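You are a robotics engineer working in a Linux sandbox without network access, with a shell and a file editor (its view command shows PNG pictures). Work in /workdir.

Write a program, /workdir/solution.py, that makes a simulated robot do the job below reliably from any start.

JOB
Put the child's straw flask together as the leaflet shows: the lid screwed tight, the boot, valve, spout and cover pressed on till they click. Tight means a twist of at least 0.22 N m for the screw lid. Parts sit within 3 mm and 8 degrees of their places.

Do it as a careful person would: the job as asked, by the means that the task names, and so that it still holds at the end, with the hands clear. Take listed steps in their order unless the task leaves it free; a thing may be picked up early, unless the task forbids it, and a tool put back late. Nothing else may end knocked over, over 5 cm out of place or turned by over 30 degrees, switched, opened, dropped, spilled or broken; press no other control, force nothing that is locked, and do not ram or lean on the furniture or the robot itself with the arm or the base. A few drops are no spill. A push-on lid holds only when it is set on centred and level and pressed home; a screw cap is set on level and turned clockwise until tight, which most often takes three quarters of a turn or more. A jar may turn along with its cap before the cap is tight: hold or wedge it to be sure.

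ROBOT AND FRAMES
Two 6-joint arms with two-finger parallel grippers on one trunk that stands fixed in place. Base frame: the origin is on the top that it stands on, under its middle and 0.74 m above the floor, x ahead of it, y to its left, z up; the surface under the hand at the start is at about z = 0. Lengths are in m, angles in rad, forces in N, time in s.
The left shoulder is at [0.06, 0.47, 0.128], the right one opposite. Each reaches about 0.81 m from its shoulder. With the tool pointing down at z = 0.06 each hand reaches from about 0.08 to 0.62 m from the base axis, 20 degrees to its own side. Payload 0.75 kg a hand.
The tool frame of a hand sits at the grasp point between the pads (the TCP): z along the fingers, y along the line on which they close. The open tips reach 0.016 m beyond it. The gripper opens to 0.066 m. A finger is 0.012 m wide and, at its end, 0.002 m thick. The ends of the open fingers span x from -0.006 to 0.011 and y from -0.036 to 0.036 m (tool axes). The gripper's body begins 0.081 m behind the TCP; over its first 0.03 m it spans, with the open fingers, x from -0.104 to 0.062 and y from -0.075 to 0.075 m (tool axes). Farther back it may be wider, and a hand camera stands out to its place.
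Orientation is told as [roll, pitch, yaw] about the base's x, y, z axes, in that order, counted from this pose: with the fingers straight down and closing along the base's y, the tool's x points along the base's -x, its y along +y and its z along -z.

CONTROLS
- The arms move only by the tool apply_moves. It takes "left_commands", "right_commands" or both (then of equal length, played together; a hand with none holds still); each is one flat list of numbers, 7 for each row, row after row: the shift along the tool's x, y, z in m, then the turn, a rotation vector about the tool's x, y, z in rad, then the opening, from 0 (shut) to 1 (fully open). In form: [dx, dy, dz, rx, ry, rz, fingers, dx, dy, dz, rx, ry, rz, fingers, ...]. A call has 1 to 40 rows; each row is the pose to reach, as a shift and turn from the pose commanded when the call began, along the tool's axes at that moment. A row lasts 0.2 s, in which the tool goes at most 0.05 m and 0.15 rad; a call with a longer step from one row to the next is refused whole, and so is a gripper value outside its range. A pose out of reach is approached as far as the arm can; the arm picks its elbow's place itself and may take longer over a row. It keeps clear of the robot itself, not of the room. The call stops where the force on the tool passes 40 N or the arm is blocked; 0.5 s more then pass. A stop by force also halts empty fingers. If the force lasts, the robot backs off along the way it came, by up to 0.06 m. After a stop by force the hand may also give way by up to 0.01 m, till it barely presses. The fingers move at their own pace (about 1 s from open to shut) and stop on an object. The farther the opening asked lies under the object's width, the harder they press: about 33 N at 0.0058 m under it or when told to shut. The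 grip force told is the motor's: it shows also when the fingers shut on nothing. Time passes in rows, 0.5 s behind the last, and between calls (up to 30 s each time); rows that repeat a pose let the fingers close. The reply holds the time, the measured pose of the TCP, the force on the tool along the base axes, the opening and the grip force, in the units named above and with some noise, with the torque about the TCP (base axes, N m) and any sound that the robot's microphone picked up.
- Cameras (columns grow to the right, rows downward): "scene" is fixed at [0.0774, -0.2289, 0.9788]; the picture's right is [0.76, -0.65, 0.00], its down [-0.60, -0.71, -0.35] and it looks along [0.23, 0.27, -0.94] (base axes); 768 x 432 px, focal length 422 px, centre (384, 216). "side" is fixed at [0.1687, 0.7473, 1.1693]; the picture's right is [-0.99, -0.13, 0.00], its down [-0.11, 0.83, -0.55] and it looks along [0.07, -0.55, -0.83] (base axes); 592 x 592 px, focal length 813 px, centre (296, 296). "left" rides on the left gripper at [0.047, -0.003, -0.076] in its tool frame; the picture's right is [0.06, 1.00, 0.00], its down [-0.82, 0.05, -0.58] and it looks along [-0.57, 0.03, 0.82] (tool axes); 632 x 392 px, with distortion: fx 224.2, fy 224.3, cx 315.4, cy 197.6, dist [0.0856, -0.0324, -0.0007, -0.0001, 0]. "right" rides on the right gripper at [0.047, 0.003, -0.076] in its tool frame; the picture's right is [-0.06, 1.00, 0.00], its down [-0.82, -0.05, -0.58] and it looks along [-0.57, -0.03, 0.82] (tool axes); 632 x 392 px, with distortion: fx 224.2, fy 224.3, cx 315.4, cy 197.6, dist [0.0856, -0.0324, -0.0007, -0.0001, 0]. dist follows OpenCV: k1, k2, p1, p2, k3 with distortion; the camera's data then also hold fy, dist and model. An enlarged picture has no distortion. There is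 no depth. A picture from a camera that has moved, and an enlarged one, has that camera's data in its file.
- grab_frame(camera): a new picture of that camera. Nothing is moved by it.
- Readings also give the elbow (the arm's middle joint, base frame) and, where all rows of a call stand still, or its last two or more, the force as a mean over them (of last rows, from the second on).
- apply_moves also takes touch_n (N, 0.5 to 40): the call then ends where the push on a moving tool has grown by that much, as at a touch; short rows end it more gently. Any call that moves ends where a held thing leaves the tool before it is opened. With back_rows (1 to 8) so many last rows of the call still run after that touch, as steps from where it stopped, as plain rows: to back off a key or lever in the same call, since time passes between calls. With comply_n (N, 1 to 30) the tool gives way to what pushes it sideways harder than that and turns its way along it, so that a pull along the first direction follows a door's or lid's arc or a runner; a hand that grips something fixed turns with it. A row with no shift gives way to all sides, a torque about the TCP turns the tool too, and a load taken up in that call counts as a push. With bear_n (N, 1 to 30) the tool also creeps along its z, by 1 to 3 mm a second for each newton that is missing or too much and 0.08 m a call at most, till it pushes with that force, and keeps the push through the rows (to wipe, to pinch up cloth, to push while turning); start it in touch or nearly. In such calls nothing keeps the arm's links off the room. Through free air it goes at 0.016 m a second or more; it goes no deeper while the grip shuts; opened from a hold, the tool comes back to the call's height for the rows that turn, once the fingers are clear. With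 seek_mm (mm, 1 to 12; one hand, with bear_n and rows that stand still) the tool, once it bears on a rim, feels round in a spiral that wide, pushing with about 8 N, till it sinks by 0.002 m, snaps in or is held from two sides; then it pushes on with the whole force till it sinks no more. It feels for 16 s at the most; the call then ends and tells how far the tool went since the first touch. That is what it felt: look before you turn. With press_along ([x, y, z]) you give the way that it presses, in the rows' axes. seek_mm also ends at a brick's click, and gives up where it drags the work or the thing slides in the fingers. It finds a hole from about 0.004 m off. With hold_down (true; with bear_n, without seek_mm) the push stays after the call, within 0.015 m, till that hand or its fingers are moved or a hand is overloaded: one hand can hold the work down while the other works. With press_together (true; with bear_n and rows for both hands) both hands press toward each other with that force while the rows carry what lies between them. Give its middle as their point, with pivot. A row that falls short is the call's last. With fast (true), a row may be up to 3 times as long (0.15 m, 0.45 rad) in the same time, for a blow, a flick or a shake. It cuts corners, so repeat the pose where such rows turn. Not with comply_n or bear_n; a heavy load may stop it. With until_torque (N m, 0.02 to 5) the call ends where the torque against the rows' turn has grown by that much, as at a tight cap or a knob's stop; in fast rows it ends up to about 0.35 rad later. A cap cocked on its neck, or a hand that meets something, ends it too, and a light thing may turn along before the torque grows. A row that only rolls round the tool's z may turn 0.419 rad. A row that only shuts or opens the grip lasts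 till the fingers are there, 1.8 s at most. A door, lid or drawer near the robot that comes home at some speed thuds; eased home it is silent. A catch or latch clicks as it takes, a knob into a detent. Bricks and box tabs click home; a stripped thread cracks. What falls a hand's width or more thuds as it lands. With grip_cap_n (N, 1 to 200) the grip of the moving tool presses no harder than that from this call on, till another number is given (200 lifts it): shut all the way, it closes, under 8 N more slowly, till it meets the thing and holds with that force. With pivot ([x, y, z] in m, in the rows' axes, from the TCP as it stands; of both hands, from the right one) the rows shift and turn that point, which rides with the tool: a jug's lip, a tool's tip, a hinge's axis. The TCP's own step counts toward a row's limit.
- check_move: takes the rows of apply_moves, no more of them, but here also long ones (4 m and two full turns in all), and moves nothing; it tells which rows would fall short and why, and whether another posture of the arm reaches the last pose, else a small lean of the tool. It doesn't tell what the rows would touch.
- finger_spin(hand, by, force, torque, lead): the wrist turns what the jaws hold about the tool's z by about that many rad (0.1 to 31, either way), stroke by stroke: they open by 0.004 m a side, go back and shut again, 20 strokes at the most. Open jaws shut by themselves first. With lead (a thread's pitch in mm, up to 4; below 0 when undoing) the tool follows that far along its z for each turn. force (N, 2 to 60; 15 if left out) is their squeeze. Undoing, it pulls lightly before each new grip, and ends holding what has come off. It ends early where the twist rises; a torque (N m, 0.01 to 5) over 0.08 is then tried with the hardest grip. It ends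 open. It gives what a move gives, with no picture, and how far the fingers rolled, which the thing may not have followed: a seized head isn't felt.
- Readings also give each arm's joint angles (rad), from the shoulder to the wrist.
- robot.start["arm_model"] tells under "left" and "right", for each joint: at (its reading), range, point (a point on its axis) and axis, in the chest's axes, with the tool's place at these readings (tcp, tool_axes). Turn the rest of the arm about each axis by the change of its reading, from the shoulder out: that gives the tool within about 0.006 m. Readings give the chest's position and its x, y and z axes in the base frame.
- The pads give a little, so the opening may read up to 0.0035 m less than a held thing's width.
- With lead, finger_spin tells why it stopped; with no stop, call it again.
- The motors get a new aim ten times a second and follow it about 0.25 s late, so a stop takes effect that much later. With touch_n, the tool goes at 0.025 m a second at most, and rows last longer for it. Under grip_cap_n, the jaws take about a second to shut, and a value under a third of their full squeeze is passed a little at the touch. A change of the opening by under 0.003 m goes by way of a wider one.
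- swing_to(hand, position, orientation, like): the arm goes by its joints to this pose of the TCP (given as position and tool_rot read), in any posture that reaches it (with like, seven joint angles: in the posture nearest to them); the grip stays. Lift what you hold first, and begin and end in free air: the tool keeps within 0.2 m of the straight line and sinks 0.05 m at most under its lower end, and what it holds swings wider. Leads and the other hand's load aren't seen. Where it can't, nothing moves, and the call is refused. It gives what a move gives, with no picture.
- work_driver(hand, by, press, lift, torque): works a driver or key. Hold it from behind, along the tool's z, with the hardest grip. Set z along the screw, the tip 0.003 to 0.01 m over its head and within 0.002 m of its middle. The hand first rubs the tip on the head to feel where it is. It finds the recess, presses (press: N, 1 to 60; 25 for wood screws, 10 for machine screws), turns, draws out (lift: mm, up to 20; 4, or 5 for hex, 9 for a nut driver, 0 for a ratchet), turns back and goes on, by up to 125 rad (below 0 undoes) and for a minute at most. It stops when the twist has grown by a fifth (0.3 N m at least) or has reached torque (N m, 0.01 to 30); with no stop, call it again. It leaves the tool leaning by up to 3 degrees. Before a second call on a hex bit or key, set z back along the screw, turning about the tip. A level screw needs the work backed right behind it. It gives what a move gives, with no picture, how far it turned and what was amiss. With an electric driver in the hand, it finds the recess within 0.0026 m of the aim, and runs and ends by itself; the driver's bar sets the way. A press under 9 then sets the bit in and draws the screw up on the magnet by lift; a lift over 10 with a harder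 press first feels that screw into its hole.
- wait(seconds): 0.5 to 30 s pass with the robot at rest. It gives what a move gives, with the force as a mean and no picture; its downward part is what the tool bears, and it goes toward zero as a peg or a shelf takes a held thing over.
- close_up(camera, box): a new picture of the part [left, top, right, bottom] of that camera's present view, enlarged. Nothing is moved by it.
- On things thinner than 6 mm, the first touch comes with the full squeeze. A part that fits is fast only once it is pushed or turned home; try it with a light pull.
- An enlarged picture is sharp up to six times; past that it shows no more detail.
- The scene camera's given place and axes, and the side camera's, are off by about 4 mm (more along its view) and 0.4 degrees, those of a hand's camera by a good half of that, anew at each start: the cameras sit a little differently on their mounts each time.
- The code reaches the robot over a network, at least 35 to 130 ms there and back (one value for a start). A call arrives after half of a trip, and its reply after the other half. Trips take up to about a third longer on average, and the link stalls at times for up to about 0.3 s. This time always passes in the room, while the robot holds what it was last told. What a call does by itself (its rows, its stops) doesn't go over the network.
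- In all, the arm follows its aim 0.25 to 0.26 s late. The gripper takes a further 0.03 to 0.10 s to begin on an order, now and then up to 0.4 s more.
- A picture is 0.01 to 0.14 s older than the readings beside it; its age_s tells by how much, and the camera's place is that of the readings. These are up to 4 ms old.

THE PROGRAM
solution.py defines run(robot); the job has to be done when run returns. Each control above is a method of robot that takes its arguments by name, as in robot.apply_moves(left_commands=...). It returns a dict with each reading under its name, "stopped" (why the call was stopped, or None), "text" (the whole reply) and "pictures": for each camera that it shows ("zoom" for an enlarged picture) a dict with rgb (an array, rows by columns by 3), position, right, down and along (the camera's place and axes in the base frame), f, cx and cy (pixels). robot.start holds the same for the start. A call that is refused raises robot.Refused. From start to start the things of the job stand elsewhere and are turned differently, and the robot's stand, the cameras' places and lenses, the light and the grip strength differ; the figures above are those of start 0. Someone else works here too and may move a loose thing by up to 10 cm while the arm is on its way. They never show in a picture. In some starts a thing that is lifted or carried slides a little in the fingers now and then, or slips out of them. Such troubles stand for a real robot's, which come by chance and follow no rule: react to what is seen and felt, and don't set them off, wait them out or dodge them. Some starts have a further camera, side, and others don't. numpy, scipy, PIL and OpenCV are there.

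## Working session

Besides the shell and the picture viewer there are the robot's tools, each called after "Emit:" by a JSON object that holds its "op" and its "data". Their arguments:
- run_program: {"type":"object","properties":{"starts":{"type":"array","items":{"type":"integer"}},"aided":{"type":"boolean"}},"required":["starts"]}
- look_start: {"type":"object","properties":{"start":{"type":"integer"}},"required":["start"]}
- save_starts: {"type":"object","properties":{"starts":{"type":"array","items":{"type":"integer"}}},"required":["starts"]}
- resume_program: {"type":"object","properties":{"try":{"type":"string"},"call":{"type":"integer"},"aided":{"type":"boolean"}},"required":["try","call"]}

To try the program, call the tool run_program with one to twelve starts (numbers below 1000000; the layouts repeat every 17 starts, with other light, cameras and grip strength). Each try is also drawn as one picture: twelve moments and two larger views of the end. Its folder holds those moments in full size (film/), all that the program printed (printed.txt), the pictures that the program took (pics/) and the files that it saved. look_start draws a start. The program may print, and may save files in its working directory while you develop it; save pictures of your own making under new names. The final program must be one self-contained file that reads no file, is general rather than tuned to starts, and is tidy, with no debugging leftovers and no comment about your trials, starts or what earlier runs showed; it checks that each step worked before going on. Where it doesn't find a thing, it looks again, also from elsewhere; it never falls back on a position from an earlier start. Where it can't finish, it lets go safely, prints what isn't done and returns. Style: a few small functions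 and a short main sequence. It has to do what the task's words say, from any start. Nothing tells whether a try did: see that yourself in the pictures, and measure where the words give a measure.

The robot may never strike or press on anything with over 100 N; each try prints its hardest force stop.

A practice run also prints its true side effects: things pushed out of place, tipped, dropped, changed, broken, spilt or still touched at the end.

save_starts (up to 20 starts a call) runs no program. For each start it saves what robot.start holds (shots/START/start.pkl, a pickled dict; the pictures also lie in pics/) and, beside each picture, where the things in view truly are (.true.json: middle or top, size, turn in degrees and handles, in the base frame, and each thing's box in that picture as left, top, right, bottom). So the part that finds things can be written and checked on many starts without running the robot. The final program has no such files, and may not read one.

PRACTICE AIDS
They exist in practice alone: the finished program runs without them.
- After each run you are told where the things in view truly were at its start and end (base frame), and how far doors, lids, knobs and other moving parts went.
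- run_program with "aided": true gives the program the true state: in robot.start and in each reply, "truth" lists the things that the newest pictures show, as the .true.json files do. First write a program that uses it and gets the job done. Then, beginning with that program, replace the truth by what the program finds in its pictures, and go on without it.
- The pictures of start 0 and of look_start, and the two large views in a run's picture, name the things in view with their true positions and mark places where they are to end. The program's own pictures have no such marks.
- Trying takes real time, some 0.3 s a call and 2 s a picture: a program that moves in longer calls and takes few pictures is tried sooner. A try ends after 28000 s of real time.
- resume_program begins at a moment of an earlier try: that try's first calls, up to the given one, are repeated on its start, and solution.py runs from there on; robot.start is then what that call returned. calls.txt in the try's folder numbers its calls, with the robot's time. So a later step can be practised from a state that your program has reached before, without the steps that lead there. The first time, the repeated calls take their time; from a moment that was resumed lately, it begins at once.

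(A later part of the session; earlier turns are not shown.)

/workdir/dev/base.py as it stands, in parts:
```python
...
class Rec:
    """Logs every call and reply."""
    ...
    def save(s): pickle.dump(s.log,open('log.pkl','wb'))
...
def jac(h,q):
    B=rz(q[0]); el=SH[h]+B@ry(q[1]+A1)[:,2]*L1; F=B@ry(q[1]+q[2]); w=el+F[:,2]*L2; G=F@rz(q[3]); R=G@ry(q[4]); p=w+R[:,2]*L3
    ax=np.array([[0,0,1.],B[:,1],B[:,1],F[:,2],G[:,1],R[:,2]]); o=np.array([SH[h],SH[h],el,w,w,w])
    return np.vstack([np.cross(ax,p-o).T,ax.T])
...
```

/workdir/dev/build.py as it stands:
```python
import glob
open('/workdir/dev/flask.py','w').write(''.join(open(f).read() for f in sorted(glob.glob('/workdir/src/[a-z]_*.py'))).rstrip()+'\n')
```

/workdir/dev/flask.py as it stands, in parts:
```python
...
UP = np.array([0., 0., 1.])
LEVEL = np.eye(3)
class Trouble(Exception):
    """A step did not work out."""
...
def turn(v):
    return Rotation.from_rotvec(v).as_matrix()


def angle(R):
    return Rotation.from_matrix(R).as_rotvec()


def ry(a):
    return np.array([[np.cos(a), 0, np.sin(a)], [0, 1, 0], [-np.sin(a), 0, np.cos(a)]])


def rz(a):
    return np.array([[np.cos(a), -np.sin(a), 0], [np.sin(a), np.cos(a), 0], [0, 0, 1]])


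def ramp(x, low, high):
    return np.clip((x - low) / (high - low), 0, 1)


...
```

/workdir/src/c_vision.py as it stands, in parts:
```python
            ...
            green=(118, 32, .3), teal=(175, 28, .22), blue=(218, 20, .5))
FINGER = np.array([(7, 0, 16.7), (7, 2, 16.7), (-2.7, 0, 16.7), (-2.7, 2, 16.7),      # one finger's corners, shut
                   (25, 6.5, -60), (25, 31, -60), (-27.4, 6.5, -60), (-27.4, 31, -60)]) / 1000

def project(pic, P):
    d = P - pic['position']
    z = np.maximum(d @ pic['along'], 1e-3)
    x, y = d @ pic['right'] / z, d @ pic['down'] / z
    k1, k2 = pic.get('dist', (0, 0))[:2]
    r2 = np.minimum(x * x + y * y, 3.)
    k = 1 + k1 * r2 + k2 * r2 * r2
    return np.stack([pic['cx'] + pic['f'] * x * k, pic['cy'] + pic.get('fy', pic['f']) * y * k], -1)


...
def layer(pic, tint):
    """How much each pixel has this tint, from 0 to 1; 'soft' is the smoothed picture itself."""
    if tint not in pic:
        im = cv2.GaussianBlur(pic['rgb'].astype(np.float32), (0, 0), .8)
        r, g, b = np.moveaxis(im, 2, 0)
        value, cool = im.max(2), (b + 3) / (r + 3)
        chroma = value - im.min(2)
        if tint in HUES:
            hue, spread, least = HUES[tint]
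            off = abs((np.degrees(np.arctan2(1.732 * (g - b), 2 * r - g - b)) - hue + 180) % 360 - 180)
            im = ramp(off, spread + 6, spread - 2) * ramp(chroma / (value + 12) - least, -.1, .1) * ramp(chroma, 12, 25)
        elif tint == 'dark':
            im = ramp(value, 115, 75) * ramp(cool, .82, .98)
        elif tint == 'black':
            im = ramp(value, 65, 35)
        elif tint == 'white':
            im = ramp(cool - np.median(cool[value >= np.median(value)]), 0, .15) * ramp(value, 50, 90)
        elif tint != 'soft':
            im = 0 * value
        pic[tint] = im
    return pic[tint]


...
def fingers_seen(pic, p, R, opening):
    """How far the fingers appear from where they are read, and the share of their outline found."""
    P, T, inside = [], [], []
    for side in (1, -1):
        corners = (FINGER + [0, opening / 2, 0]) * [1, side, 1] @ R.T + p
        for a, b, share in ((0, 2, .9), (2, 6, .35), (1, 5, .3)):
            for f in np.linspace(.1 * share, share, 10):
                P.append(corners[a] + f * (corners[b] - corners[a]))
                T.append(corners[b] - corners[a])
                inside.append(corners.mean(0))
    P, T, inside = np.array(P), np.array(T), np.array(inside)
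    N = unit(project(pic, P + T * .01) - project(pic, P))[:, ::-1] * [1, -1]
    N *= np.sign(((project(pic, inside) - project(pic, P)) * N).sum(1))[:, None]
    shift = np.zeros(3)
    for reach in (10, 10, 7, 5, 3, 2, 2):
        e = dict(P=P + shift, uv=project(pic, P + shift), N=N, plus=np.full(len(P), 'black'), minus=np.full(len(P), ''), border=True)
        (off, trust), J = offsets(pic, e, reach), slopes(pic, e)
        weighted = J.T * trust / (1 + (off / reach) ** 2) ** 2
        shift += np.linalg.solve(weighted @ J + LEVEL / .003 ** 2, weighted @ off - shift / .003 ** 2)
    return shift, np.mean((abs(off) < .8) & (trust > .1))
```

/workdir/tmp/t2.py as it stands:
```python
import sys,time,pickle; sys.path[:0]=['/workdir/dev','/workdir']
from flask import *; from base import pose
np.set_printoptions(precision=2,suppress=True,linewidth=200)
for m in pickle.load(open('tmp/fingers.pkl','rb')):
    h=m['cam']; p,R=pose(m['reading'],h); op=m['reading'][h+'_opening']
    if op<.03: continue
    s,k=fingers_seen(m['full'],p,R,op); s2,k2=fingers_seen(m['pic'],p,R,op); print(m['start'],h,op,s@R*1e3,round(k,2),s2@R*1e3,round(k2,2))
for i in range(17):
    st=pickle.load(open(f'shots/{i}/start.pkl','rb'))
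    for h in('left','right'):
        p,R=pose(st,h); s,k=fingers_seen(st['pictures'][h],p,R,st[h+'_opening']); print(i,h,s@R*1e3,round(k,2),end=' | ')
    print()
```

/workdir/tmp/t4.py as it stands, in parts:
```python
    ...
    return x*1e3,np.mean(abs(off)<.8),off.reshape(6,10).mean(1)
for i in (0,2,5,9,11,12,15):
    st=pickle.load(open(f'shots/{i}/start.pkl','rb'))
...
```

```bash
cd /workdir; python3 - <<'E'
s=open('src/c_vision.py').read()
s=s.replace("""        elif tint == 'black':
            im = ramp(value, 65, 35)
""","""        elif tint in ('black', 'finger'):
            im = ramp(value, 65, 35) if tint == 'black' else ramp(value, 160, 70)
""").replace("plus=np.full(len(P), 'black')","plus=np.full(len(P), 'finger')")
open('src/c_vision.py','w').write(s)
E
python3 dev/build.py; python3 tmp/t2.py | tail -17; sed -i "s/'black'/'finger'/; s/for i in (0,2,5,9,11,12,15)/for i in (0,9)/" tmp/t4.py; python3 tmp/t4.py
```

```text
0 left [ 0.63  0.53 -2.31] 1.0 | 0 right [ 2.04 -0.96 -1.84] 0.97 | 
1 left [-2.38 -0.87  1.54] 0.98 | 1 right [0.42 0.25 1.4 ] 0.98 | 
2 left [ 1.64 -1.03 -0.11] 0.98 | 2 right [-0.21 -0.86  0.7 ] 0.92 | 
3 left [ 2.7   1.28 -2.2 ] 0.97 | 3 right [ 4.09  2.35 -4.57] 0.97 | 
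4 left [-0.5  -1.58 -1.83] 0.88 | 4 right [ 0.85 -0.71  1.38] 0.98 | 
5 left [ 1.82  0.66 -2.8 ] 0.95 | 5 right [ 0.65 -0.59  0.55] 0.95 | 
6 left [-1.3  -0.69  0.52] 0.95 | 6 right [-1.72  0.62  4.98] 0.98 | 
7 left [-3.49 -1.58  1.13] 0.97 | 7 right [ 2.16 -0.96 -1.13] 0.97 | 
8 left [ 1.54  1.35 -0.97] 1.0 | 8 right [ 1.25 -1.14 -0.31] 1.0 | 
9 left [ 3.05 -1.63 -3.4 ] 1.0 | 9 right [-0.98  0.61 -0.42] 1.0 | 
10 left [ 0.93  1.58 -3.45] 0.82 | 10 right [ 0.03 -0.3   0.19] 1.0 | 
11 left [ 2.25  0.41 -3.17] 0.98 | 11 right [3.21 0.14 2.15] 0.95 | 
12 left [-0.68  0.81 -0.16] 0.72 | 12 right [ 0.66 -2.85 -2.39] 0.97 | 
13 left [ 2.35  0.62 -3.63] 0.97 | 13 right [-1.14 -0.96  0.31] 0.97 | 
14 left [-0.13  0.17 -0.39] 0.92 | 14 right [ 0.1  -1.59 -0.15] 1.0 | 
15 left [-0.85 -0.21  2.38] 0.98 | 15 right [ 1.06  0.87 -4.05] 1.0 | 
16 left [ 2.41  0.4  -3.88] 0.95 | 16 right [-0.72  1.39 -2.84] 0.93 | 
0 left 224.2 (392, 632, 3) [ 46.44  -2.61 -76.3 ] 0.066
     [-0.07  0.74 -2.73  1.67  9.1   1.01 -0.   -0.   -0.  ] 1.0 [ 0.02 -0.04  0.01  0.09 -0.12 -0.08]
     [-0.74  1.   -3.14  3.71 18.    2.24 -0.   -0.   -0.  ] 1.0 [ 0.03 -0.05 -0.04  0.09 -0.12 -0.01]
     [ 0.23  0.63 -3.38  0.8   9.   -0.8  -0.22 -0.16  0.24] 1.0 [ 0.02  0.01 -0.04  0.05 -0.07 -0.06]
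0 right 224.2 (392, 632, 3) [ 47.23   2.42 -75.3 ] 0.066
     [ 1.7  -0.99 -2.1   2.19  4.6  -3.61 -0.    0.    0.  ] 1.0 [ 0.13 -0.04 -0.08  0.13 -0.12 -0.07]
     [ 1.31 -0.97 -2.3   2.61  9.68 -3.71 -0.    0.    0.  ] 1.0 [ 0.1  -0.07 -0.08  0.08 -0.15 -0.05]
     [ 2.03 -0.73 -2.92  2.28  4.84 -1.3  -0.3  -0.05  0.35] 1.0 [ 0.03 -0.02 -0.02  0.07 -0.14 -0.  ]
9 left 224.2 (392, 632, 3) [ 46.44  -2.46 -76.31] 0.0659
     [ 2.39 -1.19 -3.8   4.37  8.56  0.71 -0.   -0.   -0.  ] 1.0 [-0.02  0.    0.    0.12 -0.15 -0.14]
     [ 1.85 -0.73 -4.14  7.97 15.72  2.89 -0.   -0.   -0.  ] 1.0 [ 0.04 -0.06 -0.03  0.08 -0.1  -0.05]
     [ 2.45 -1.28 -3.91  3.42  8.32 -2.04 -0.03 -0.25  0.37] 1.0 [ 0.02  0.02 -0.03  0.09 -0.12 -0.08]
9 right 224.2 (392, 632, 3) [ 47.22   2.56 -75.5 ] 0.0659
     [-1.25  0.39 -0.52 -1.65  3.5  -1.1   0.    0.    0.  ] 1.0 [-0.08  0.07 -0.05 -0.01 -0.    0.02]
     [-1.66  0.03 -0.77 -4.68  8.9  -2.54  0.    0.    0.  ] 1.0 [-0.03  0.02 -0.01 -0.02  0.01 -0.01]
     [-1.41  0.46 -0.28 -2.39  3.89  0.68  0.1  -0.    0.19] 1.0 [-0.    0.06  0.06  0.03 -0.    0.  ]
```

```bash
cd /workdir; python3 - <<'E'
s=open('src/c_vision.py').read()
a=s.index('FINGER = '); b=s.index('def project')
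s=s[:a]+'''FINGER = np.array([(7.7, 0, 15.9), (7.7, 2, 15.9), (-2, 0, 15.9), (-2, 2, 15.9),      # one finger's corners, shut
                   (25.7, 6.5, -61), (25.7, 31, -61), (-26.7, 6.5, -61), (-26.7, 31, -61)]) / 1000


'''+s[b:]
open('src/c_vision.py','w').write(s)
E
cat > src/d_arm.py <<'E'

# ---------------------------------------------------------------- one arm

SHOULDER = dict(left=np.array([.06, .47, .128]), right=np.array([.06, -.47, .128]))
SIGNS = dict(left=np.array([-1, 1, 1, -1, 1, -1]), right=np.ones(6))
UPPER_ARM, FOREARM, HAND = np.array([.06, 0, .3]), .3, .1997
CAMERA = np.array([.047, 0, -.076])
FULL_OPENING = .066
LINK_DOUBT = np.array([[5, 3, 1.5, 6, 7, 12], [1, 1, 1, 11, 5, 10], [1, 1, 1, 3, 4, 8], [1, 1, 1, 11, 27, 35],
                       [1, 1, .5, 4, 10, 20], [.5, 1, 1, 9, 8, 40], [.7, .7, .7, 5, 5, 8]]).ravel() / 1000


def links(side, q, errors=None):
    """The frames of the arm's base and six links at joint angles q, each shifted and turned by its error."""
    p, R, frames = SHOULDER[side], LEVEL, []
    chain = zip((LEVEL, rz(q[0]), ry(q[1]), ry(q[2]), rz(q[3]), ry(q[4]), rz(q[5])),
                (0 * UP, 0 * UP, UPPER_ARM, FOREARM * UP, 0 * UP, 0 * UP, HAND * UP))
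    for i, (joint, link) in enumerate(chain):
        R = R @ joint
        p = p + R @ link
        if errors is not None:
            p, R = p + R @ errors[6 * i:6 * i + 3], R @ turn(errors[6 * i + 3:6 * i + 6])
        frames.append((p, R))
    return frames


def joints_for(side, p, R):
    """The joint angles that put the tool at (p, R), or None where it is out of reach."""
    w = p - HAND * R[:, 2] - SHOULDER[side]
    upper, slant = np.linalg.norm(UPPER_ARM), np.arctan2(UPPER_ARM[0], UPPER_ARM[2])
    c = (w @ w - upper ** 2 - FOREARM ** 2) / (2 * upper * FOREARM)
    if abs(c) > .995:
        return None
    waist, bend = np.arctan2(w[1], w[0]), np.arccos(c)
    lift = np.arctan2(np.hypot(w[0], w[1]), w[2]) - np.arctan2(FOREARM * np.sin(bend), upper + FOREARM * np.cos(bend))
    M = (rz(waist) @ ry(lift + bend)).T @ R
    return np.array([waist, lift - slant, bend + slant, np.arctan2(M[1, 2], M[0, 2]), np.arccos(np.clip(M[2, 2], -1, 1)),
                     np.arctan2(M[2, 1], -M[2, 0])])


def bearing(side, p):
    return np.arctan2(p[1] - SHOULDER[side][1], p[0] - SHOULDER[side][0])


def pointing(side, p, pitch=0., spin=0.):
    """The tool's axes at p: fingers down, leant away from the shoulder by pitch, rolled by spin."""
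    return rz(bearing(side, p)) @ ry(np.pi - pitch) @ rz(spin)


class Arm:
    """Moves one arm by its true pose: the read pose corrected by what its camera has taught it."""

    def __init__(self, robot, side):
        self.robot, self.side = robot, side
        self.errors, self.mount = np.zeros(len(LINK_DOUBT)), np.zeros(3)
        self.grip, self.heard = 1., ''
        self.sense(robot.start)
        self.aim = self.q + self.slack(self.q)[0]

    def sense(self, reply):
        side = self.side
        self.read = (np.array(reply[side + '_position']),
                     Rotation.from_euler('xyz', reply[side + '_tool_rot']).as_matrix() @ ry(np.pi))
        self.q = joints_for(side, *self.read)
        if self.q is None:
            self.q = np.delete(reply[side + '_joint angles'], 2) * SIGNS[side]
        self.opening, self.force = reply[side + '_opening'], np.array(reply[side + '_force'])
        self.torque, self.stopped = np.array(reply[side + '_wrist_torque']), reply.get('stopped')
        self.heard += reply.get('text', '')
        return reply

    def pose(self, q=None):
        return links(self.side, self.q if q is None else q, self.errors)[-1]

    def solve(self, p, R):
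        """The joint readings at which the tool truly is at (p, R)."""
        want_p, want_R = p, R
        for _ in range(4):
            q = joints_for(self.side, want_p, want_R)
            if q is None:
                raise Trouble('a place is out of reach')
            got_p, got_R = self.pose(q)
            want_p, want_R = want_p + p - got_p, R @ got_R.T @ want_R
        return q

    def slack(self, q):
        """How far each joint's aim lies from it at rest, and how far either way friction holds it."""
        band = .003 + .04 * np.linalg.norm((links(self.side, q)[3][0] - SHOULDER[self.side])[:2])
        return np.array([0, -band - .002, -.005, 0, -.002, 0]), np.array([.004, band, .009, .004, .005, .004]) * .9

    def send(self, aims, grip=None, **options):
        """Command these joint aims, one per row."""
        self.grip = self.grip if grip is None else grip
        for first in range(0, len(aims), 40):
            p0, R0 = links(self.side, self.aim)[-1]
            rows = []
            for self.aim in aims[first:first + 40]:
                p, R = links(self.side, self.aim)[-1]
                rows += [*((p - p0) @ R0), *angle(R0.T @ R), self.grip]
            self.sense(self.robot.apply_moves(**{self.side + '_commands': [float(x) for x in rows]}, **options))
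            if self.stopped:
                self.aim = self.q + self.slack(self.q)[0]
                return

    def follow(self, path, grip=None, **options):
        """Take the joints through path in free air, leading each by its friction."""
        start = last = self.q
        lag, band = self.slack(last)
        lead, aims = np.clip(self.aim - last - lag, -band, band), []
        for q in path:
            lag, band = self.slack(q)
            lead, last = np.clip(lead + 8 * (q - last), -band, band), q
            aims.append(q + lag + lead)
        self.send(aims, grip, **options)
        if not self.stopped:
            driven = (abs(lead) >= band) & ((self.q - start) * np.sign(lead) > .002)
            self.aim = self.q + lag + np.where(driven, lead, np.clip(self.aim - self.q - lag, -band, band))

    def line(self, p, R, step=.025):
        """Joint waypoints on the straight way to (p, R)."""
        p0, R0 = self.pose()
        v = angle(R @ R0.T)
        n = int(max(np.linalg.norm(p - p0) / step, np.linalg.norm(v) / .1)) + 1
        return [self.solve(p0 + (p - p0) * t, turn(v * t) @ R0) for t in np.arange(1, n + 1) / n]

    def glide(self, p, R, step=.025, grip=None):
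        self.follow(self.line(p, R, step), grip)
        if self.stopped:
            raise Trouble(f'the {self.side} arm was stopped: {self.stopped}')

    def swing(self, p, R):
        """Go to (p, R) on the straight way in joint angles."""
        q = self.solve(p, R)
        n = int(abs(q - self.q).sum() / .1) + 2
        self.follow([self.q + (q - self.q) * t for t in np.arange(1, n + 1) / n])
        if self.stopped:
            raise Trouble(f'the {self.side} arm was stopped: {self.stopped}')

    def miss(self, p, R, point):
        """How far a point that rides with the tool is from where the pose (p, R) would put it."""
        now_p, now_R = self.pose()
        return p + R @ point - now_p - now_R @ point

    def settle(self, p, R, point=0 * UP, within=.0005, height=.0015, tries=8):
        """Creep to (p, R) until the point is within so much of its place, sideways and in height."""
        for _ in range(tries):
            miss = self.miss(p, R, point)
            if np.hypot(*miss[:2]) < within and abs(miss[2]) < height and np.linalg.norm(angle(R @ self.pose()[1].T)) < .012:
                return True
            self.glide(p, R, .01)
        return False

    def fingers(self, opening, **options):
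        """Open or shut the fingers to this width and wait for them."""
        self.aim = self.q + self.slack(self.q)[0]
        self.send([self.aim] * 3, float(np.clip(opening / FULL_OPENING, 0, 1)), **options)

E
python3 dev/build.py
cat > dev/harness.py <<'E'
"""dev harness: logs every call, sends prints to out.txt"""
import sys,pickle,traceback,numpy as np
from base import Rec
np.set_printoptions(precision=2,suppress=True,linewidth=200)
def harness(robot,fn):
    rb=Rec(robot); so=sys.stdout; sys.stdout=open('out.txt','w',buffering=1)
    try: fn(rb)
    except Exception: traceback.print_exc(file=sys.stdout); print(traceback.format_exc()[-300:],file=so)
    finally: rb.save(); sys.stdout.close(); sys.stdout=so
E
cat > solution.py <<'E'
import sys; sys.path.insert(0,'/workdir/dev')
from harness import *
from flask import *
def run(robot): harness(robot,main)
def main(rb):
    rng=np.random.default_rng(1)
    A={h:Arm(rb,h) for h in('left','right')}
    p=np.array([.3,.47,.3]); A['left'].swing(p,pointing('left',p))
    a=A['right']
    for base in ([.22,-.05,.26],[.25,-.2,.26]):
      for k in range(5):
        p=np.array(base)+rng.normal(0,.01,3); R=pointing('right',p,.3*(k%2),0); a.swing(p,R)
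        def rep(t): 
            print(t,'miss',a.miss(p,R,0*UP)*1e3,'dq',(a.solve(p,R)-a.q)*1e3,'F',a.force)
        rep('swing')
        for i in range(4): a.glide(p,R,.01); rep('  it')
        for i in range(2):
            p=p-[0,0,.02]; a.glide(p,R,.005); rep('down')
            a.glide(p,R,.01); rep('  it')
        a.sense(rb.wait(seconds=2)); rep('wait')
E
```

```text
(no output)
```

Emit:
{"op": "run_program", "data": {"starts": [3]}}

```text
start 3: the program ran to its end; ended at 145 s after 102 calls; force stops 0; side effects: none; picture: runs/009_start3/film.png
truly, at the start (base frame, m): rubber flask boot middle [0.267, -0.178, 0.011], turned 148.0 degrees; carrying ring middle [0.329, 0.215, 0.005], turned -4.0 degrees; mouth seal middle [0.419, 0.188, 0.006], turned 116.0 degrees; drinking straw middle [0.386, -0.318, 0.07], turned 65.0 degrees; small steel flask middle [0.298, -0.007, 0.058], turned -156.0 degrees; screw lid middle [0.148, 0.002, 0.019], turned -157.0 degrees; air valve middle [0.212, 0.044, 0.006], turned 156.0 degrees; drinking spout middle [0.308, -0.3, 0.017], turned 49.0 degrees; spout cover middle [0.33, -0.454, 0.023], turned 12.0 degrees; straw flask leaflet middle [0.586, -0.042, 0.133], turned -87.0 degrees; straw holder middle [0.386, -0.318, 0.018], turned -109.0 degrees; round vase middle [0.61, -0.43, 0.095], turned -70.0 degrees
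truly, at the end (base frame, m): rubber flask boot middle [0.267, -0.178, 0.011], turned 148.0 degrees; carrying ring middle [0.329, 0.215, 0.005], turned -4.0 degrees; mouth seal middle [0.419, 0.188, 0.006], turned 116.0 degrees; drinking straw middle [0.386, -0.318, 0.07], turned 65.0 degrees; small steel flask middle [0.298, -0.007, 0.058], turned -156.0 degrees; screw lid middle [0.148, 0.002, 0.019], turned -157.0 degrees; air valve middle [0.212, 0.044, 0.006], turned 156.0 degrees; drinking spout middle [0.308, -0.3, 0.017], turned 49.0 degrees; spout cover middle [0.33, -0.454, 0.023], turned 12.0 degrees; straw holder middle [0.386, -0.318, 0.018], turned -109.0 degrees; photo frame middle [0.633, 0.411, 0.104], turned -78.0 degrees; straw flask leaflet middle [0.586, -0.042, 0.133], turned -87.0 degrees
```

```bash
cd /workdir; cut -c1-110 runs/009_start3/out.txt | sed 's/  */ /g'
```

```text
swing miss [-0.04 -0.58 3.2 ] dq [ 3.53 -5.24 -2.8 -9.28 0.98 4.91] F [-2.4 -7.9 -5.7]
 it miss [ 0.36 -0.48 -1.4 ] dq [ -4.14 -5.45 13.47 7.27 -10.07 -6.28] F [ 1. -1. -3.8]
 it miss [-0.34 -0.38 1. ] dq [ 2.59 3.77 -9.47 -5.21 10.66 5.1 ] F [3.5 9.3 5.2]
 it miss [ 0.56 1.12 -1.4 ] dq [-2.45 4.07 -1.63 5.19 -2.47 -5.2 ] F [-2.2 -7. -4.7]
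 it miss [-0.84 -0.78 -3.1 ] dq [ 3.28 1.42 8.43 -5.19 1.16 -1.25] F [-2.1 -4.5 -1.7]
down miss [0.26 0.92 2.3 ] dq [ 1.05 1.66 -10.41 -2.01 3.74 5.53] F [3.6 8.7 3.8]
 it miss [ 0.76 1.22 -3.3 ] dq [ -4.53 1.6 8.68 9.19 -12.27 2.16] F [-1.7 -4.4 -3.9]
down miss [-0.44 -0.18 2.4 ] dq [ 1.64 -2.71 -3.9 -2.03 3.62 -5.74] F [1.4 7.4 3.2]
 it miss [0.36 0.02 0.3 ] dq [ 0.16 -0.1 -0.87 -2.01 -0.04 4.77] F [-0.7 -0.5 -3.6]
wait miss [ 0.36 -0.08 -1. ] dq [ 0.08 -0.29 3.79 -2.01 -3.51 6.69] F [-0.2 0.2 -3. ]
swing miss [-0.83 0.55 0.26] dq [ 0.87 -0.4 0.04 2.9 -1.65 -3.28] F [2.5 6.2 3. ]
 it miss [ 1.27 -0.05 0.46] dq [-2.54 0.1 -1.29 -0.32 -0.8 -2.16] F [1.2 4.5 1.3]
 it miss [-0.23 -0.45 -1.54] dq [ 0.22 -0.35 5.03 -0.13 -1.68 0.44] F [-0.6 0. -2.5]
 it miss [-0.93 -1.75 -0.54] dq [ 0.83 0.56 -1.16 -0.33 11.6 1.06] F [2.1 7.5 3.6]
 it miss [-0.23 0.85 0.06] dq [ 1.29 0.52 -0.32 -0.45 -3.21 1.52] F [ 1.4 1.4 -1.1]
down miss [-0.03 0.15 -0.34] dq [ 0.53 -2.32 4.96 -0.82 -6.64 2.82] F [3.3 6.5 3.8]
 it miss [-0.03 -0.05 -0.34] dq [ 0.37 -1.62 3.65 -0.78 -4.03 2.66] F [1.7 6.8 2.4]
down miss [-0.13 0.85 1.66] dq [ -0.53 7.04 -16.17 3.39 16.12 -8.06] F [2.4 6.2 2.4]
 it miss [ 1.27 0.05 -1.04] dq [ 1.03 1.6 1.34 -8.67 -2.98 6.7 ] F [-1.6 -6.4 -3.1]
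wait miss [ 0.77 -0.75 -1.14] dq [ 2.57 -2.87 7.93 -11.22 -7.13 8.91] F [-1.3 -3.8 -0.7]
swing miss [-1.47 0.01 -0.25] dq [ 0.86 -5.41 9.33 5.16 -6.94 -4.25] F [-3. -8. -5.1]
 it miss [ 0.63 -2.19 1.35] dq [-3.82 -5.06 3.27 2.06 3.79 1.23] F [4.1 8.5 4.9]
 it miss [ 2.03 0.01 -1.55] dq [-3.33 1.33 3.28 -2.07 -4.61 -2.33] F [2.4 8.8 2.9]
 it miss [-1.17 0.41 1.05] dq [ 1.85 1.2 -5.48 2.07 4.28 2.91] F [2.7 7.4 3.7]
 it miss [ 1.53 -0.49 -0.95] dq [-2.67 1.89 0.33 -2.06 0.78 -3.65] F [-0.9 -4.3 -4.6]
down miss [-1.97 0.81 -1.05] dq [ 5.59 2.1 0.34 -2.05 0.54 4.76] F [2.3 7.7 2.9]
 it miss [-0.27 0.91 -1.05] dq [-0.08 2.45 -0.19 3.05 -2.26 0.01] F [0.6 4.5 2.8]
down miss [ 3.03 -0.29 0.15] dq [-5.63 0.7 -1.55 -2.03 -2.13 -6.3 ] F [3.6 8.2 4. ]
 it miss [ 0.83 0.41 -0.05] dq [-0.53 1.07 -1.44 -2.01 -1.62 -1.21] F [-1. -0.5 -2.7]
wait miss [ 0.23 0.11 -1.25] dq [ 0.05 3.42 -1. -1. 1.57 -0.52] F [-1. -0.6 -2.6]
swing miss [-0.96 -0.02 0.27] dq [-0.55 -4.71 6.28 5.77 -6.54 3.34] F [2.3 7. 2.7]
 it miss [ 1.24 -0.62 -0.73] dq [-1.27 1.35 0.08 -4.11 1.58 -2.34] F [2.7 6.3 3.4]
 it miss [0.44 0.78 0.37] dq [ 1.21 1.93 -3.38 -3.42 -0.56 1.81] F [1.1 3.9 1.4]
 it miss [ 0.44 -0.12 -1.13] dq [-1.87 3.22 -1.43 1.97 3.21 -0.17] F [-1.4 -4.5 -1.3]
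 it miss [ 0.04 -0.62 -1.63] dq [-2.3 3.63 -1.1 3.97 6.45 -6.67] F [-1.4 -3.7 -2.8]
down miss [-0.66 0.18 3.17] dq [ 2.17 -3.05 -5.6 -1.53 3.65 -1.32] F [2. 4.7 2.9]
 it miss [-0.46 0.58 -0.93] dq [ 1.94 -0.9 4.88 -1.2 -6.98 4.1 ] F [ 1.1 0.5 -4.1]
down miss [ 0.94 -0.82 -0.13] dq [-3.85 -1.44 2.32 2.97 -0.89 -3.58] F [3.6 5.2 2. ]
 it miss [-0.46 -0.52 -0.23] dq [ 1.54 0.4 -0.54 -2.4 4.15 -1.54] F [2.8 6.8 1.9]
wait miss [-0.46 -0.12 -0.23] dq [ 1.61 1.67 -2.2 -1.79 4.54 -3.58] F [1.3 6. 1.2]
swing miss [-0.76 0.27 -0.32] dq [-0.42 1.42 -1.06 5.09 1.68 6.65] F [-2.3 -6.9 -4.2]
 it miss [ 0.74 -0.43 -0.02] dq [-0.09 -0.66 1.07 -4.09 -0.4 -1.89] F [-2.1 -4.8 -2.9]
 it miss [ 0.24 0.47 -0.02] dq [-1.03 -1.2 1.88 2.04 -4.69 -1.57] F [-1.6 -4.7 -2.4]
 it miss [-0.16 0.17 -0.02] dq [ 0.48 -1.28 2.01 -0.01 -2.73 -2.49] F [0.8 2.4 2.8]
 it miss [0.14 0.27 1.28] dq [ 0.82 -1. -2.84 -2.04 -0.16 1.43] F [2.6 6.8 4.1]
down miss [ 0.14 -1.03 -0.32] dq [-0.18 0.14 0.85 -2.02 4. 0.6 ] F [3.4 8.1 3.7]
 it miss [ 0.14 1.77 -0.42] dq [-0.26 4.23 -4.91 3.01 -2.33 -5.83] F [2.4 5.6 1.2]
down miss [ 1.24 -0.93 -2.82] dq [-1.06 2.93 5.04 -5.04 -1. 4.66] F [2. 8. 2.9]
 it miss [-0.16 0.07 0.58] dq [ 1.29 2.48 -5.62 -1.99 6.15 -5.78] F [0.6 4.1 2.2]
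wait miss [-1.46 0.67 1.38] dq [ 1.81 2.3 -8.03 4.02 7.71 -4.95] F [1.4 3. 2.1]
swing miss [-0.61 -0.1 -0.62] dq [ 0.08 -4.29 6.88 2.05 -6.57 9.66] F [2.8 4.7 2.6]
 it miss [-0.51 0.1 -0.52] dq [ 2.61 -2.21 4.22 -2.01 -4.01 -0.18] F [2.9 5. 3.3]
 it miss [-1.11 0.4 0.38] dq [ 2.2 4.97 -6.82 2. 10.85 0.73] F [3.4 4.7 3.3]
 it miss [ 2.19 -0.3 -1.12] dq [-4.06 3.13 0.27 -3.01 -3.38 -5.92] F [-2.5 -4.8 -2.9]
 it miss [-2.11 0.2 0.08] dq [ 1.28 -4.9 5.22 7.02 -2.32 0.27] F [-2.3 -2.6 -1.8]
down miss [ 0.39 -1.2 -0.92] dq [-0.66 -1.21 4.42 -4.01 -1.23 3.67] F [3.5 4.3 2.3]
 it miss [-0.01 0.1 -0.22] dq [ 0.2 2.2 -1.7 -0.01 2.5 2.6 ] F [2.3 3.8 1.7]
down miss [-1.41 0.5 -1.22] dq [ 0.1 0.09 3.97 7.02 -2.09 -4.85] F [-0.4 0.2 1.4]
 it miss [ 0.59 -0.6 0.88] dq [ 0.5 -0.62 -2.23 -5.01 2.84 3.16] F [1.1 1.9 3. ]
wait miss [ 1.79 -0.9 1.68] dq [ 0.64 -1.25 -4.24 -11. 2.42 6.62] F [0. 0.9 2.1]
swing miss [0.68 0.13 1.98] dq [-2.69 0.08 -6.1 1.95 3.01 -6.64] F [3.6 3.5 2.8]
 it miss [ 0.38 0.53 -2.42] dq [ 3.14 0.31 8.2 -5.3 -10.54 8.22] F [-1.1 0. -3.5]
 it miss [ 0.18 -0.87 -0.32] dq [-4.57 1.07 -0.88 4.33 4.78 -8.04] F [2.4 2.9 2.6]
 it miss [0.98 0.43 0.88] dq [-2.76 -0.04 -1.93 1.66 -3.03 -5.68] F [-0.2 0.3 -0.8]
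 it miss [-1.22 0.83 -0.12] dq [ 9.75 -0.09 0.47 -8.67 -0.48 16.34] F [-1.5 -1.1 -3.2]
down miss [-1.02 -0.67 -0.92] dq [-3.7 -1.22 3.33 8.74 1.84 -6.9 ] F [2.7 3. 3. ]
 it miss [0.78 0.33 1.28] dq [-2.13 -0.82 -2.57 1.19 -1.61 -4.09] F [1.7 4.4 2.1]
down miss [0.38 1.03 1.28] dq [ 4.62 3.21 -7.13 -6.59 3.89 6.08] F [2. 2.4 3. ]
 it miss [-0.12 0.93 -0.62] dq [-0.93 3.71 -1.61 4.95 -0.1 -0.56] F [-1.6 -3.5 -2.4]
wait miss [ 0.18 0.13 -1.72] dq [-4.86 2.31 3.29 8.02 -3.62 -4.44] F [-0.9 -3.3 -2.5]
swing miss [ 0.64 -2.16 -1.03] dq [-2.12 -0.64 4.18 -5.07 3.44 4.05] F [-1.9 -4.5 -3. ]
 it miss [-0.76 0.54 -0.63] dq [ 0.39 -2.86 5.39 4.02 -6.54 -4.25] F [1.5 2.1 2.1]
 it miss [-0.66 -0.46 1.47] dq [ 2.04 -0.53 -4.32 -2.02 6.85 1.61] F [3.7 5.5 2.1]
 it miss [-0.46 0.44 0.07] dq [ 1.84 -0.93 0.83 0. -1.9 1.65] F [ 1.1 0.8 -3.2]
 it miss [-0.66 0.74 -1.03] dq [ 2.82 0.4 3.02 -0. -3.42 2.63] F [ 0.6 0.5 -2. ]
down miss [-0.06 -0.06 -1.03] dq [ 0.04 5.49 -2.78 0. 6.29 -0.15] F [2.6 4.5 3.3]
 it miss [ 0.14 -0.06 -0.63] dq [-1.62 -3.35 5.91 2. -7.56 -1.67] F [-2.5 -4.5 -4.2]
down miss [-0.56 -1.16 1.17] dq [ 0.07 -6.85 3.88 -1. -1.02 -0.11] F [2.4 3.9 2.3]
 it miss [0.14 0.24 0.67] dq [ 0.04 2.22 -4.74 0. 4.51 -0.15] F [2.8 5.2 2.9]
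wait miss [0.24 0.64 0.87] dq [ 0.44 3.5 -6.84 -0. 5.34 0.26] F [2.9 4. 1.9]
swing miss [ 0.89 -0.79 -0.65] dq [-6.97 -2.04 4.19 4.68 -4.18 -6.14] F [2.7 3.9 2.7]
 it miss [-0.41 -0.09 0.75] dq [ 4.81 1.74 -4.71 -5.9 6.95 3.73] F [2.7 4.1 3.4]
 it miss [ 0.49 1.51 -1.05] dq [ 0.41 2.86 1.8 1.48 -7.66 -5.05] F [-0.5 -2.1 -3.3]
 it miss [ 1.59 -0.99 -1.75] dq [-3.24 2.22 3.26 -4.64 -1.52 9.07] F [-1.2 -0.1 1.5]
 it miss [-1.41 0.71 0.65] dq [ 1.05 2.12 -4.68 6.47 6.53 -5.62] F [0.9 0.9 2.7]
down miss [ 1.09 -1.09 -0.55] dq [ 0.2 -1.73 3.4 -8.19 -2.69 5.09] F [0.3 0.7 2. ]
 it miss [-0.31 0.31 0.85] dq [-2.1 -1.61 -0.97 5.55 -0.45 -5.88] F [1.3 3.6 2.3]
down miss [-0.81 1.31 0.45] dq [ 5.23 1.48 -2.5 -0.91 0.02 3.08] F [1.2 2. 2.5]
 it miss [-0.21 -0.09 -1.25] dq [-0.05 2.14 1.66 0.77 0.2 -2.57] F [-1. -3.6 -3. ]
wait miss [ 0.19 -0.89 -1.65] dq [-3.26 0.69 4.16 1.8 -0.85 -6. ] F [-1.4 -1. -1.3]
swing miss [ 0.18 0.04 -0.33] dq [-0.39 -1. 2.2 0. -3.2 1.81] F [-2.5 -3.9 -3.4]
 it miss [-0.72 -1.06 1.17] dq [-0.01 -2.56 -1.1 0. 5.66 -1.81] F [1.6 3.3 2.5]
 it miss [0.28 0.94 1.47] dq [ 0.92 -1.08 -3.76 -0.02 -2.16 -2.88] F [ 2.3 2.1 -2.2]
 it miss [-0.02 -0.26 -0.43] dq [ 0.82 0.42 0.97 -2.02 0.61 2.82] F [ 0.4 -0.6 -2.2]
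 it miss [-0.22 -0.46 -0.63] dq [-2.65 1.43 0.51 4.01 3.07 1.93] F [2.8 2.4 0. ]
down miss [ 0.28 -0.46 -1.13] dq [-2.73 2.41 1.1 2.05 1.47 -9.47] F [4.5 5. 2.5]
 it miss [ 0.68 0.94 -0.93] dq [ 2.94 2.38 0.47 -4.99 -4.87 4.96] F [0. 1.1 1.6]
down miss [-1.12 -0.36 1.47] dq [-0.23 -3.23 -1.37 4. 4.6 1.81] F [0.5 0.5 2.5]
 it miss [1.18 0.14 1.67] dq [ 0.3 -3.56 -1.7 -4.98 -3.75 2.66] F [ 0.9 0.7 -2.6]
wait miss [1.18 0.14 0.87] dq [ 0.3 -3.45 0.85 -4.98 -6.41 2.64] F [ 0.9 0.7 -1. ]
```

```bash
cd /workdir; cat > solution.py <<'E'
import sys; sys.path.insert(0,'/workdir/dev')
from harness import *
from flask import *
from base import jac
np.set_printoptions(precision=1,suppress=True,linewidth=200)
def run(robot): harness(robot,main)
def main(rb):
    A={h:Arm(rb,h) for h in('left','right')}
    p=np.array([.3,.47,.3]); A['left'].swing(p,pointing('left',p))
    a=A['right']; p=np.array([.22,-.05,.26]); R=pointing('right',p); a.swing(p,R); q0=a.q.copy()
    def rep(t): print(t,'%.1f'%rb.last['clock'],'q',(a.q-q0)*1e3,'e',(a.aim-a.q)*1e3,'tau',jac('right',a.q).T@np.r_[a.force,a.torque]*-10)
    rep('swing')
    for i in range(10): a.sense(rb.wait(seconds=.5 if i<7 else 5)); rep('wait')
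    for i in range(8): a.send([a.aim]); rep('still')
    a.glide(p+[.01,.01,-.02],R); q0=a.q.copy(); rep('glide')
    for i in range(6): a.send([a.aim]); rep('still')
    for i in range(3): a.sense(rb.wait(seconds=.5)); rep('wait')
    for j in (0,2):
        for i in range(14): a.send([a.aim+np.eye(6)[j]*.002*(1 if j==0 else 1.5)*(1 if i<5 else -1)]); rep('step%d'%j)
E
```

```text
(no output)
```

Emit:
{"op": "run_program", "data": {"starts": [3]}}

```text
start 3: the program ran to its end; ended at 77 s after 59 calls; force stops 0; side effects: none; picture: runs/010_start3/film.png
truly, at the start (base frame, m): rubber flask boot middle [0.267, -0.178, 0.011], turned 148.0 degrees; carrying ring middle [0.329, 0.215, 0.005], turned -4.0 degrees; mouth seal middle [0.419, 0.188, 0.006], turned 116.0 degrees; drinking straw middle [0.386, -0.318, 0.07], turned 65.0 degrees; small steel flask middle [0.298, -0.007, 0.058], turned -156.0 degrees; screw lid middle [0.148, 0.002, 0.019], turned -157.0 degrees; air valve middle [0.212, 0.044, 0.006], turned 156.0 degrees; drinking spout middle [0.308, -0.3, 0.017], turned 49.0 degrees; spout cover middle [0.33, -0.454, 0.023], turned 12.0 degrees; straw flask leaflet middle [0.586, -0.042, 0.133], turned -87.0 degrees; straw holder middle [0.386, -0.318, 0.018], turned -109.0 degrees; round vase middle [0.61, -0.43, 0.095], turned -70.0 degrees
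truly, at the end (base frame, m): rubber flask boot middle [0.267, -0.178, 0.011], turned 148.0 degrees; carrying ring middle [0.329, 0.215, 0.005], turned -4.0 degrees; mouth seal middle [0.419, 0.188, 0.006], turned 116.0 degrees; drinking straw middle [0.386, -0.318, 0.07], turned 65.0 degrees; small steel flask middle [0.298, -0.007, 0.058], turned -156.0 degrees; screw lid middle [0.148, 0.002, 0.019], turned -157.0 degrees; air valve middle [0.212, 0.044, 0.006], turned 156.0 degrees; drinking spout middle [0.308, -0.3, 0.017], turned 49.0 degrees; spout cover middle [0.33, -0.454, 0.023], turned 12.0 degrees; straw flask leaflet middle [0.586, -0.042, 0.133], turned -87.0 degrees; photo frame middle [0.633, 0.411, 0.104], turned -78.0 degrees; straw holder middle [0.386, -0.318, 0.018], turned -109.0 degrees
```

```bash
cd /workdir; cat runs/010_start3/out.txt
```

```text
swing 15.9 q [0. 0. 0. 0. 0. 0.] e [  3.6  -4.1 -13.1   3.6   2.5  -3.6] tau [  1.4  -6.  -18.4   0.3 -13.9  -0.4]
wait 17.0 q [ 0.9  2.9 -4.9 -0.  -0.  -2.1] e [ 2.7 -7.  -8.2  3.6  2.5 -1.5] tau [  2.5 -10.5 -22.7   1.2 -14.   -0.7]
wait 18.0 q [ 1.   3.5 -6.5 -0.   1.  -2. ] e [ 2.6 -7.6 -6.6  3.6  1.5 -1.6] tau [  1.5  -3.1 -16.8   0.5 -12.8  -0.5]
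wait 19.1 q [ 1.1  4.5 -8.3 -0.   1.8 -1.9] e [ 2.5 -8.6 -4.8  3.6  0.7 -1.7] tau [  0.   -7.4 -18.9   0.2 -12.4  -0.1]
wait 20.1 q [ 1.2  4.1 -8.1 -0.   1.  -3.8] e [ 2.4 -8.2 -5.   3.6  1.5  0.2] tau [ -3.8  -2.4 -16.6  -1.2 -13.5  -0.1]
wait 21.2 q [ 1.3  4.6 -9.2 -0.   1.6 -3.7] e [ 2.3 -8.7 -3.9  3.6  0.9  0.1] tau [  4.5  -2.1 -13.3   2.3 -10.5  -0.1]
wait 22.2 q [  1.    6.  -12.   -0.    3.1  -4. ] e [  2.6 -10.1  -1.1   3.6  -0.6   0.4] tau [  1.2  -7.3 -16.    0.9 -10.1  -0.2]
wait 23.3 q [  1.1   6.4 -12.7  -0.    3.3  -3.9] e [  2.5 -10.5  -0.4   3.6  -0.8   0.3] tau [ -1.8  -3.6 -13.8   0.1 -10.5  -0.1]
wait 28.8 q [  0.7   8.  -15.    2.    4.1  -3.7] e [  2.9 -12.    1.9   1.6  -1.6   0.1] tau [-1.9 -0.8 -8.4 -0.6 -7.2 -0.4]
wait 34.4 q [  1.    7.6 -12.4   2.    1.9  -3.5] e [  2.6 -11.7  -0.7   1.6   0.6  -0.1] tau [-1.6 -2.5 -8.  -0.3 -5.6 -0. ]
wait 39.9 q [  1.2   9.  -13.6   2.    2.6  -5.3] e [  2.4 -13.1   0.5   1.6  -0.1   1.7] tau [ 2.3  3.4 -2.6  1.3 -4.1 -0.3]
still 40.7 q [  1.2   8.9 -13.1   2.    2.2  -5.3] e [  2.4 -13.   -0.    1.6   0.3   1.7] tau [-4.8  0.  -5.5 -1.5 -4.7 -0.3]
still 41.5 q [  1.2   8.9 -13.1   2.    2.2  -5.3] e [  2.4 -13.   -0.    1.6   0.3   1.7] tau [-2.5 -2.9 -6.  -0.5 -3.6  0.1]
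still 42.2 q [  1.3   9.3 -13.8   2.    2.5  -5.2] e [  2.3 -13.4   0.7   1.6   0.    1.6] tau [-1.1 -3.3 -6.1 -0.6 -3.6  0. ]
still 43.0 q [  1.3   9.2 -13.2   2.    2.1  -5.2] e [  2.3 -13.3   0.1   1.6   0.4   1.6] tau [ 1.1 -3.5 -5.3  0.3 -2.5  0. ]
still 43.8 q [  1.3   9.2 -13.2   2.    2.1  -5.2] e [  2.3 -13.3   0.1   1.6   0.4   1.6] tau [ 1.4  2.6 -1.2  0.7 -2.4  0. ]
still 44.5 q [  1.3   9.2 -13.2   2.    2.1  -5.2] e [  2.3 -13.3   0.1   1.6   0.4   1.6] tau [ 0.7  2.7 -1.7  0.5 -3.1  0.2]
still 45.3 q [  1.5   9.1 -13.    2.    2.   -5. ] e [  2.1 -13.2  -0.1   1.6   0.5   1.4] tau [ 3.5 -0.7 -4.7  1.7 -3.8  0. ]
still 46.1 q [  1.5   9.1 -13.    2.    2.   -5. ] e [  2.1 -13.2  -0.1   1.6   0.5   1.4] tau [-1.5 -2.2 -5.5 -0.7 -3.3 -0.4]
glide 46.8 q [0. 0. 0. 0. 0. 0.] e [-3.6 -4.1  3.1 -3.6 -6.5 -3.6] tau [ 4.4  5.6  4.5  1.9 -0.1 -0.2]
still 47.6 q [-0.7 -0.9  4.1  0.  -6.2 -0.7] e [-2.9 -3.2 -1.  -3.6 -0.3 -2.9] tau [-1.9  7.5  6.2 -0.9  0.7 -0.1]
still 48.4 q [-1.  -0.5  4.6  0.  -6.  -0.9] e [-2.6 -3.6 -1.5 -3.6 -0.5 -2.7] tau [-0.2 10.4  8.8 -0.3  1.5  0. ]
still 49.1 q [-1.  -0.6  5.   0.  -6.4 -0.9] e [-2.6 -3.5 -1.9 -3.6 -0.1 -2.7] tau [-0.1 11.6  8.2 -0.3  0.2  0.1]
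still 49.9 q [-1.1 -1.2  6.6  0.  -7.4 -0. ] e [-2.5 -3.  -3.5 -3.6  0.9 -3.6] tau [-1.9  5.4  4.8 -1.   0.6  0.3]
still 50.6 q [-1.2  0.5  5.   0.  -5.5 -0.2] e [-2.4 -4.7 -1.9 -3.6 -1.  -3.4] tau [ 4.5  9.4  5.8  1.4 -0.9 -0.3]
still 51.4 q [-1.8  1.3  4.5  0.  -5.7 -0.7] e [-1.8 -5.4 -1.4 -3.6 -0.8 -2.9] tau [ 1.6  6.5  5.   0.5  0.3 -0.1]
wait 52.5 q [-2.   1.2  5.6  0.  -6.8 -0.9] e [-1.6 -5.3 -2.5 -3.6  0.3 -2.7] tau [-2.4  9.7  4.5 -1.9 -2.3 -0.5]
wait 53.5 q [-1.6  2.3  5.2 -0.  -5.5 -0.5] e [-2.  -6.5 -2.1 -3.6 -1.  -3.1] tau [-3.   4.5  1.4 -1.9 -2.1 -0.1]
wait 54.6 q [-1.6  2.1  6.1 -0.  -6.3 -0.5] e [-2.  -6.3 -3.  -3.6 -0.2 -3.1] tau [-2.   8.8  2.1 -1.1 -3.7 -0.3]
step0 55.3 q [-1.8  2.1  6.8 -0.  -7.  -0.7] e [ 0.2 -6.3 -3.7 -3.6  0.5 -2.9] tau [-3.5  6.6  2.3 -1.5 -2.   0. ]
step0 56.1 q [-2.3  2.4  7.1 -0.  -6.5 -0.3] e [ 2.7 -6.5 -4.  -3.6 -0.  -3.3] tau [-0.4  2.  -1.9  0.2 -3.2  0.5]
step0 56.9 q [-2.2  1.7  8.5 -0.  -7.2 -0.2] e [ 4.6 -5.8 -5.4 -3.6  0.7 -3.4] tau [ 0.2  5.1  6.3 -0.1  2.2  0.2]
step0 57.6 q [ -2.1   2.   14.1  -0.  -13.2  -4. ] e [  6.5  -6.2 -11.   -3.6   6.7   0.4] tau [ 2.7 11.3 13.3  1.2  5.2  0.2]
step0 58.4 q [  0.3   0.7  20.9  -0.1 -16.7  -3.6] e [  6.1  -4.9 -17.8  -3.5  10.2  -0. ] tau [-2.  -1.1 -0.4 -0.6  0.3 -0.2]
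step0 59.3 q [  0.3   0.6  21.4  -0.1 -17.   -3.6] e [  4.1  -4.8 -18.3  -3.5  10.5  -0. ] tau [-1.   6.8  8.6 -0.2  3.5 -0.4]
step0 60.1 q [  0.6   2.2  19.3  -0.1 -14.5  -4.4] e [  1.8  -6.3 -16.2  -3.5   8.    0.8] tau [ 1.3  6.9  9.4  0.8  4.1 -0.3]
step0 60.9 q [  0.1   2.   19.9  -0.1 -15.   -6.9] e [  0.3  -6.1 -16.8  -3.5   8.5   3.3] tau [-2.  -4.2 -2.  -0.3  0.8 -0. ]
step0 61.6 q [ -3.6   2.2  19.6   0.9 -12.8  -6.4] e [  2.   -6.4 -16.5  -4.5   6.3   2.8] tau [  1.6  -6.9 -14.8   0.7  -8.8  -0.2]
step0 62.4 q [ -4.7   2.7  18.5   0.9 -12.2  -7.5] e [  1.1  -6.9 -15.4  -4.5   5.7   3.9] tau [-0.   2.8  0.3  0.7 -0.8  0.1]
step0 63.2 q [ -8.3   3.2  18.7   1.9 -12.9  -7.8] e [  2.7  -7.3 -15.6  -5.5   6.4   4.2] tau [ 0.8 -2.3 -4.5  0.8 -2.3  0.1]
step0 63.9 q [ -9.3   3.6  18.    1.9 -12.7  -6.9] e [  1.7  -7.8 -14.9  -5.5   6.2   3.3] tau [ 0.3 -2.2 -2.8  0.7 -0.6 -0.2]
step0 64.7 q [ -9.4   3.3  17.5   1.9 -10.8  -7. ] e [ -0.2  -7.5 -14.4  -5.5   4.3   3.4] tau [ -4.8  -5.6 -17.1  -1.7 -11.9  -0. ]
step0 65.5 q [-10.8   4.9  15.1  -2.2  -9.   -6.1] e [ -0.8  -9.  -12.   -1.4   2.5   2.5] tau [1.3 2.4 1.6 0.3 0.1 0.2]
step2 66.2 q [-9.9  4.8 15.6 -4.2 -9.4 -3.6] e [-1.7 -8.9 -9.5  0.6  2.9  0. ] tau [ 0.5  0.5 -1.6  0.3 -1.8  0.2]
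step2 67.0 q [-10.6   4.6  16.2  -2.2  -9.9  -3.9] e [-1.  -8.7 -7.1 -1.4  3.4  0.3] tau [-2.   8.2 10.6 -0.3  4.5 -0. ]
step2 67.7 q [-11.1   3.4  21.2  -2.2 -13.6  -4.5] e [-0.5 -7.5 -9.1 -1.4  7.1  0.9] tau [-5.6  7.1 14.6 -2.2  8.5 -0.2]
step2 68.5 q [-11.    3.3  21.6  -2.3  -9.   -4.4] e [-0.6 -7.5 -6.5 -1.3  2.5  0.8] tau [ 1.4 -2.8 -7.3  1.  -4.3 -0.1]
step2 69.3 q [-11.2   2.7  25.6  -2.3 -11.4  -4.5] e [-0.4 -6.9 -7.5 -1.3  4.9  0.9] tau [ 4.2 12.1 15.2  2.   6.1 -0.2]
step2 70.0 q [-11.4   4.5  23.5  -2.3  -9.1  -4.8] e [-0.2 -8.7 -8.4 -1.3  2.6  1.2] tau [-4.4 -0.7 -9.3 -1.7 -7.6 -0. ]
step2 70.8 q [-11.5   3.1  25.4  -2.4  -7.6  -4.9] e [ -0.1  -7.3 -13.3  -1.2   1.1   1.3] tau [  3.2  -8.8 -19.7   1.4 -12.2   0.3]
step2 71.8 q [-12.7   3.6  24.2  -0.3  -8.9  -5.7] e [  1.1  -7.8 -15.1  -3.3   2.4   2.1] tau [ -4.   -6.7 -12.8  -1.6  -7.9  -0.5]
step2 72.5 q [-12.8   4.3  22.8  -0.3  -8.2  -5.8] e [  1.2  -8.4 -16.7  -3.3   1.7   2.2] tau [ -0.2  -3.7 -11.    0.3  -8.3   0.3]
step2 73.3 q [-13.    5.4  18.4  -2.3  -5.8  -6.5] e [  1.4  -9.6 -15.3  -1.3  -0.7   2.9] tau [  0.   -8.4 -17.8  -0.5 -11.3  -0.3]
step2 74.2 q [-12.9   4.2  17.8  -2.3  -8.1  -6.3] e [  1.3  -8.4 -17.7  -1.3   1.6   2.7] tau [ -3.3  -9.1 -17.8  -1.3 -11.    0.2]
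step2 75.3 q [-12.4   5.6   8.5  -4.2  -7.2  -6.1] e [  0.8  -9.7 -11.4   0.6   0.7   2.5] tau [ 0.9 -0.5  5.5  0.2  4.5 -0.1]
step2 76.1 q [-12.9   5.6   8.9  -0.1  -7.5  -5.9] e [  1.3  -9.7 -14.8  -3.5   1.    2.3] tau [ 0.6  3.2  4.7  0.8  2.1 -0.1]
step2 76.8 q [-13.1   4.9   9.2  -0.1  -7.2  -6.1] e [  1.5  -9.  -18.1  -3.5   0.7   2.5] tau [ -1.5  -8.4 -20.1  -0.8 -13.2  -0. ]
```

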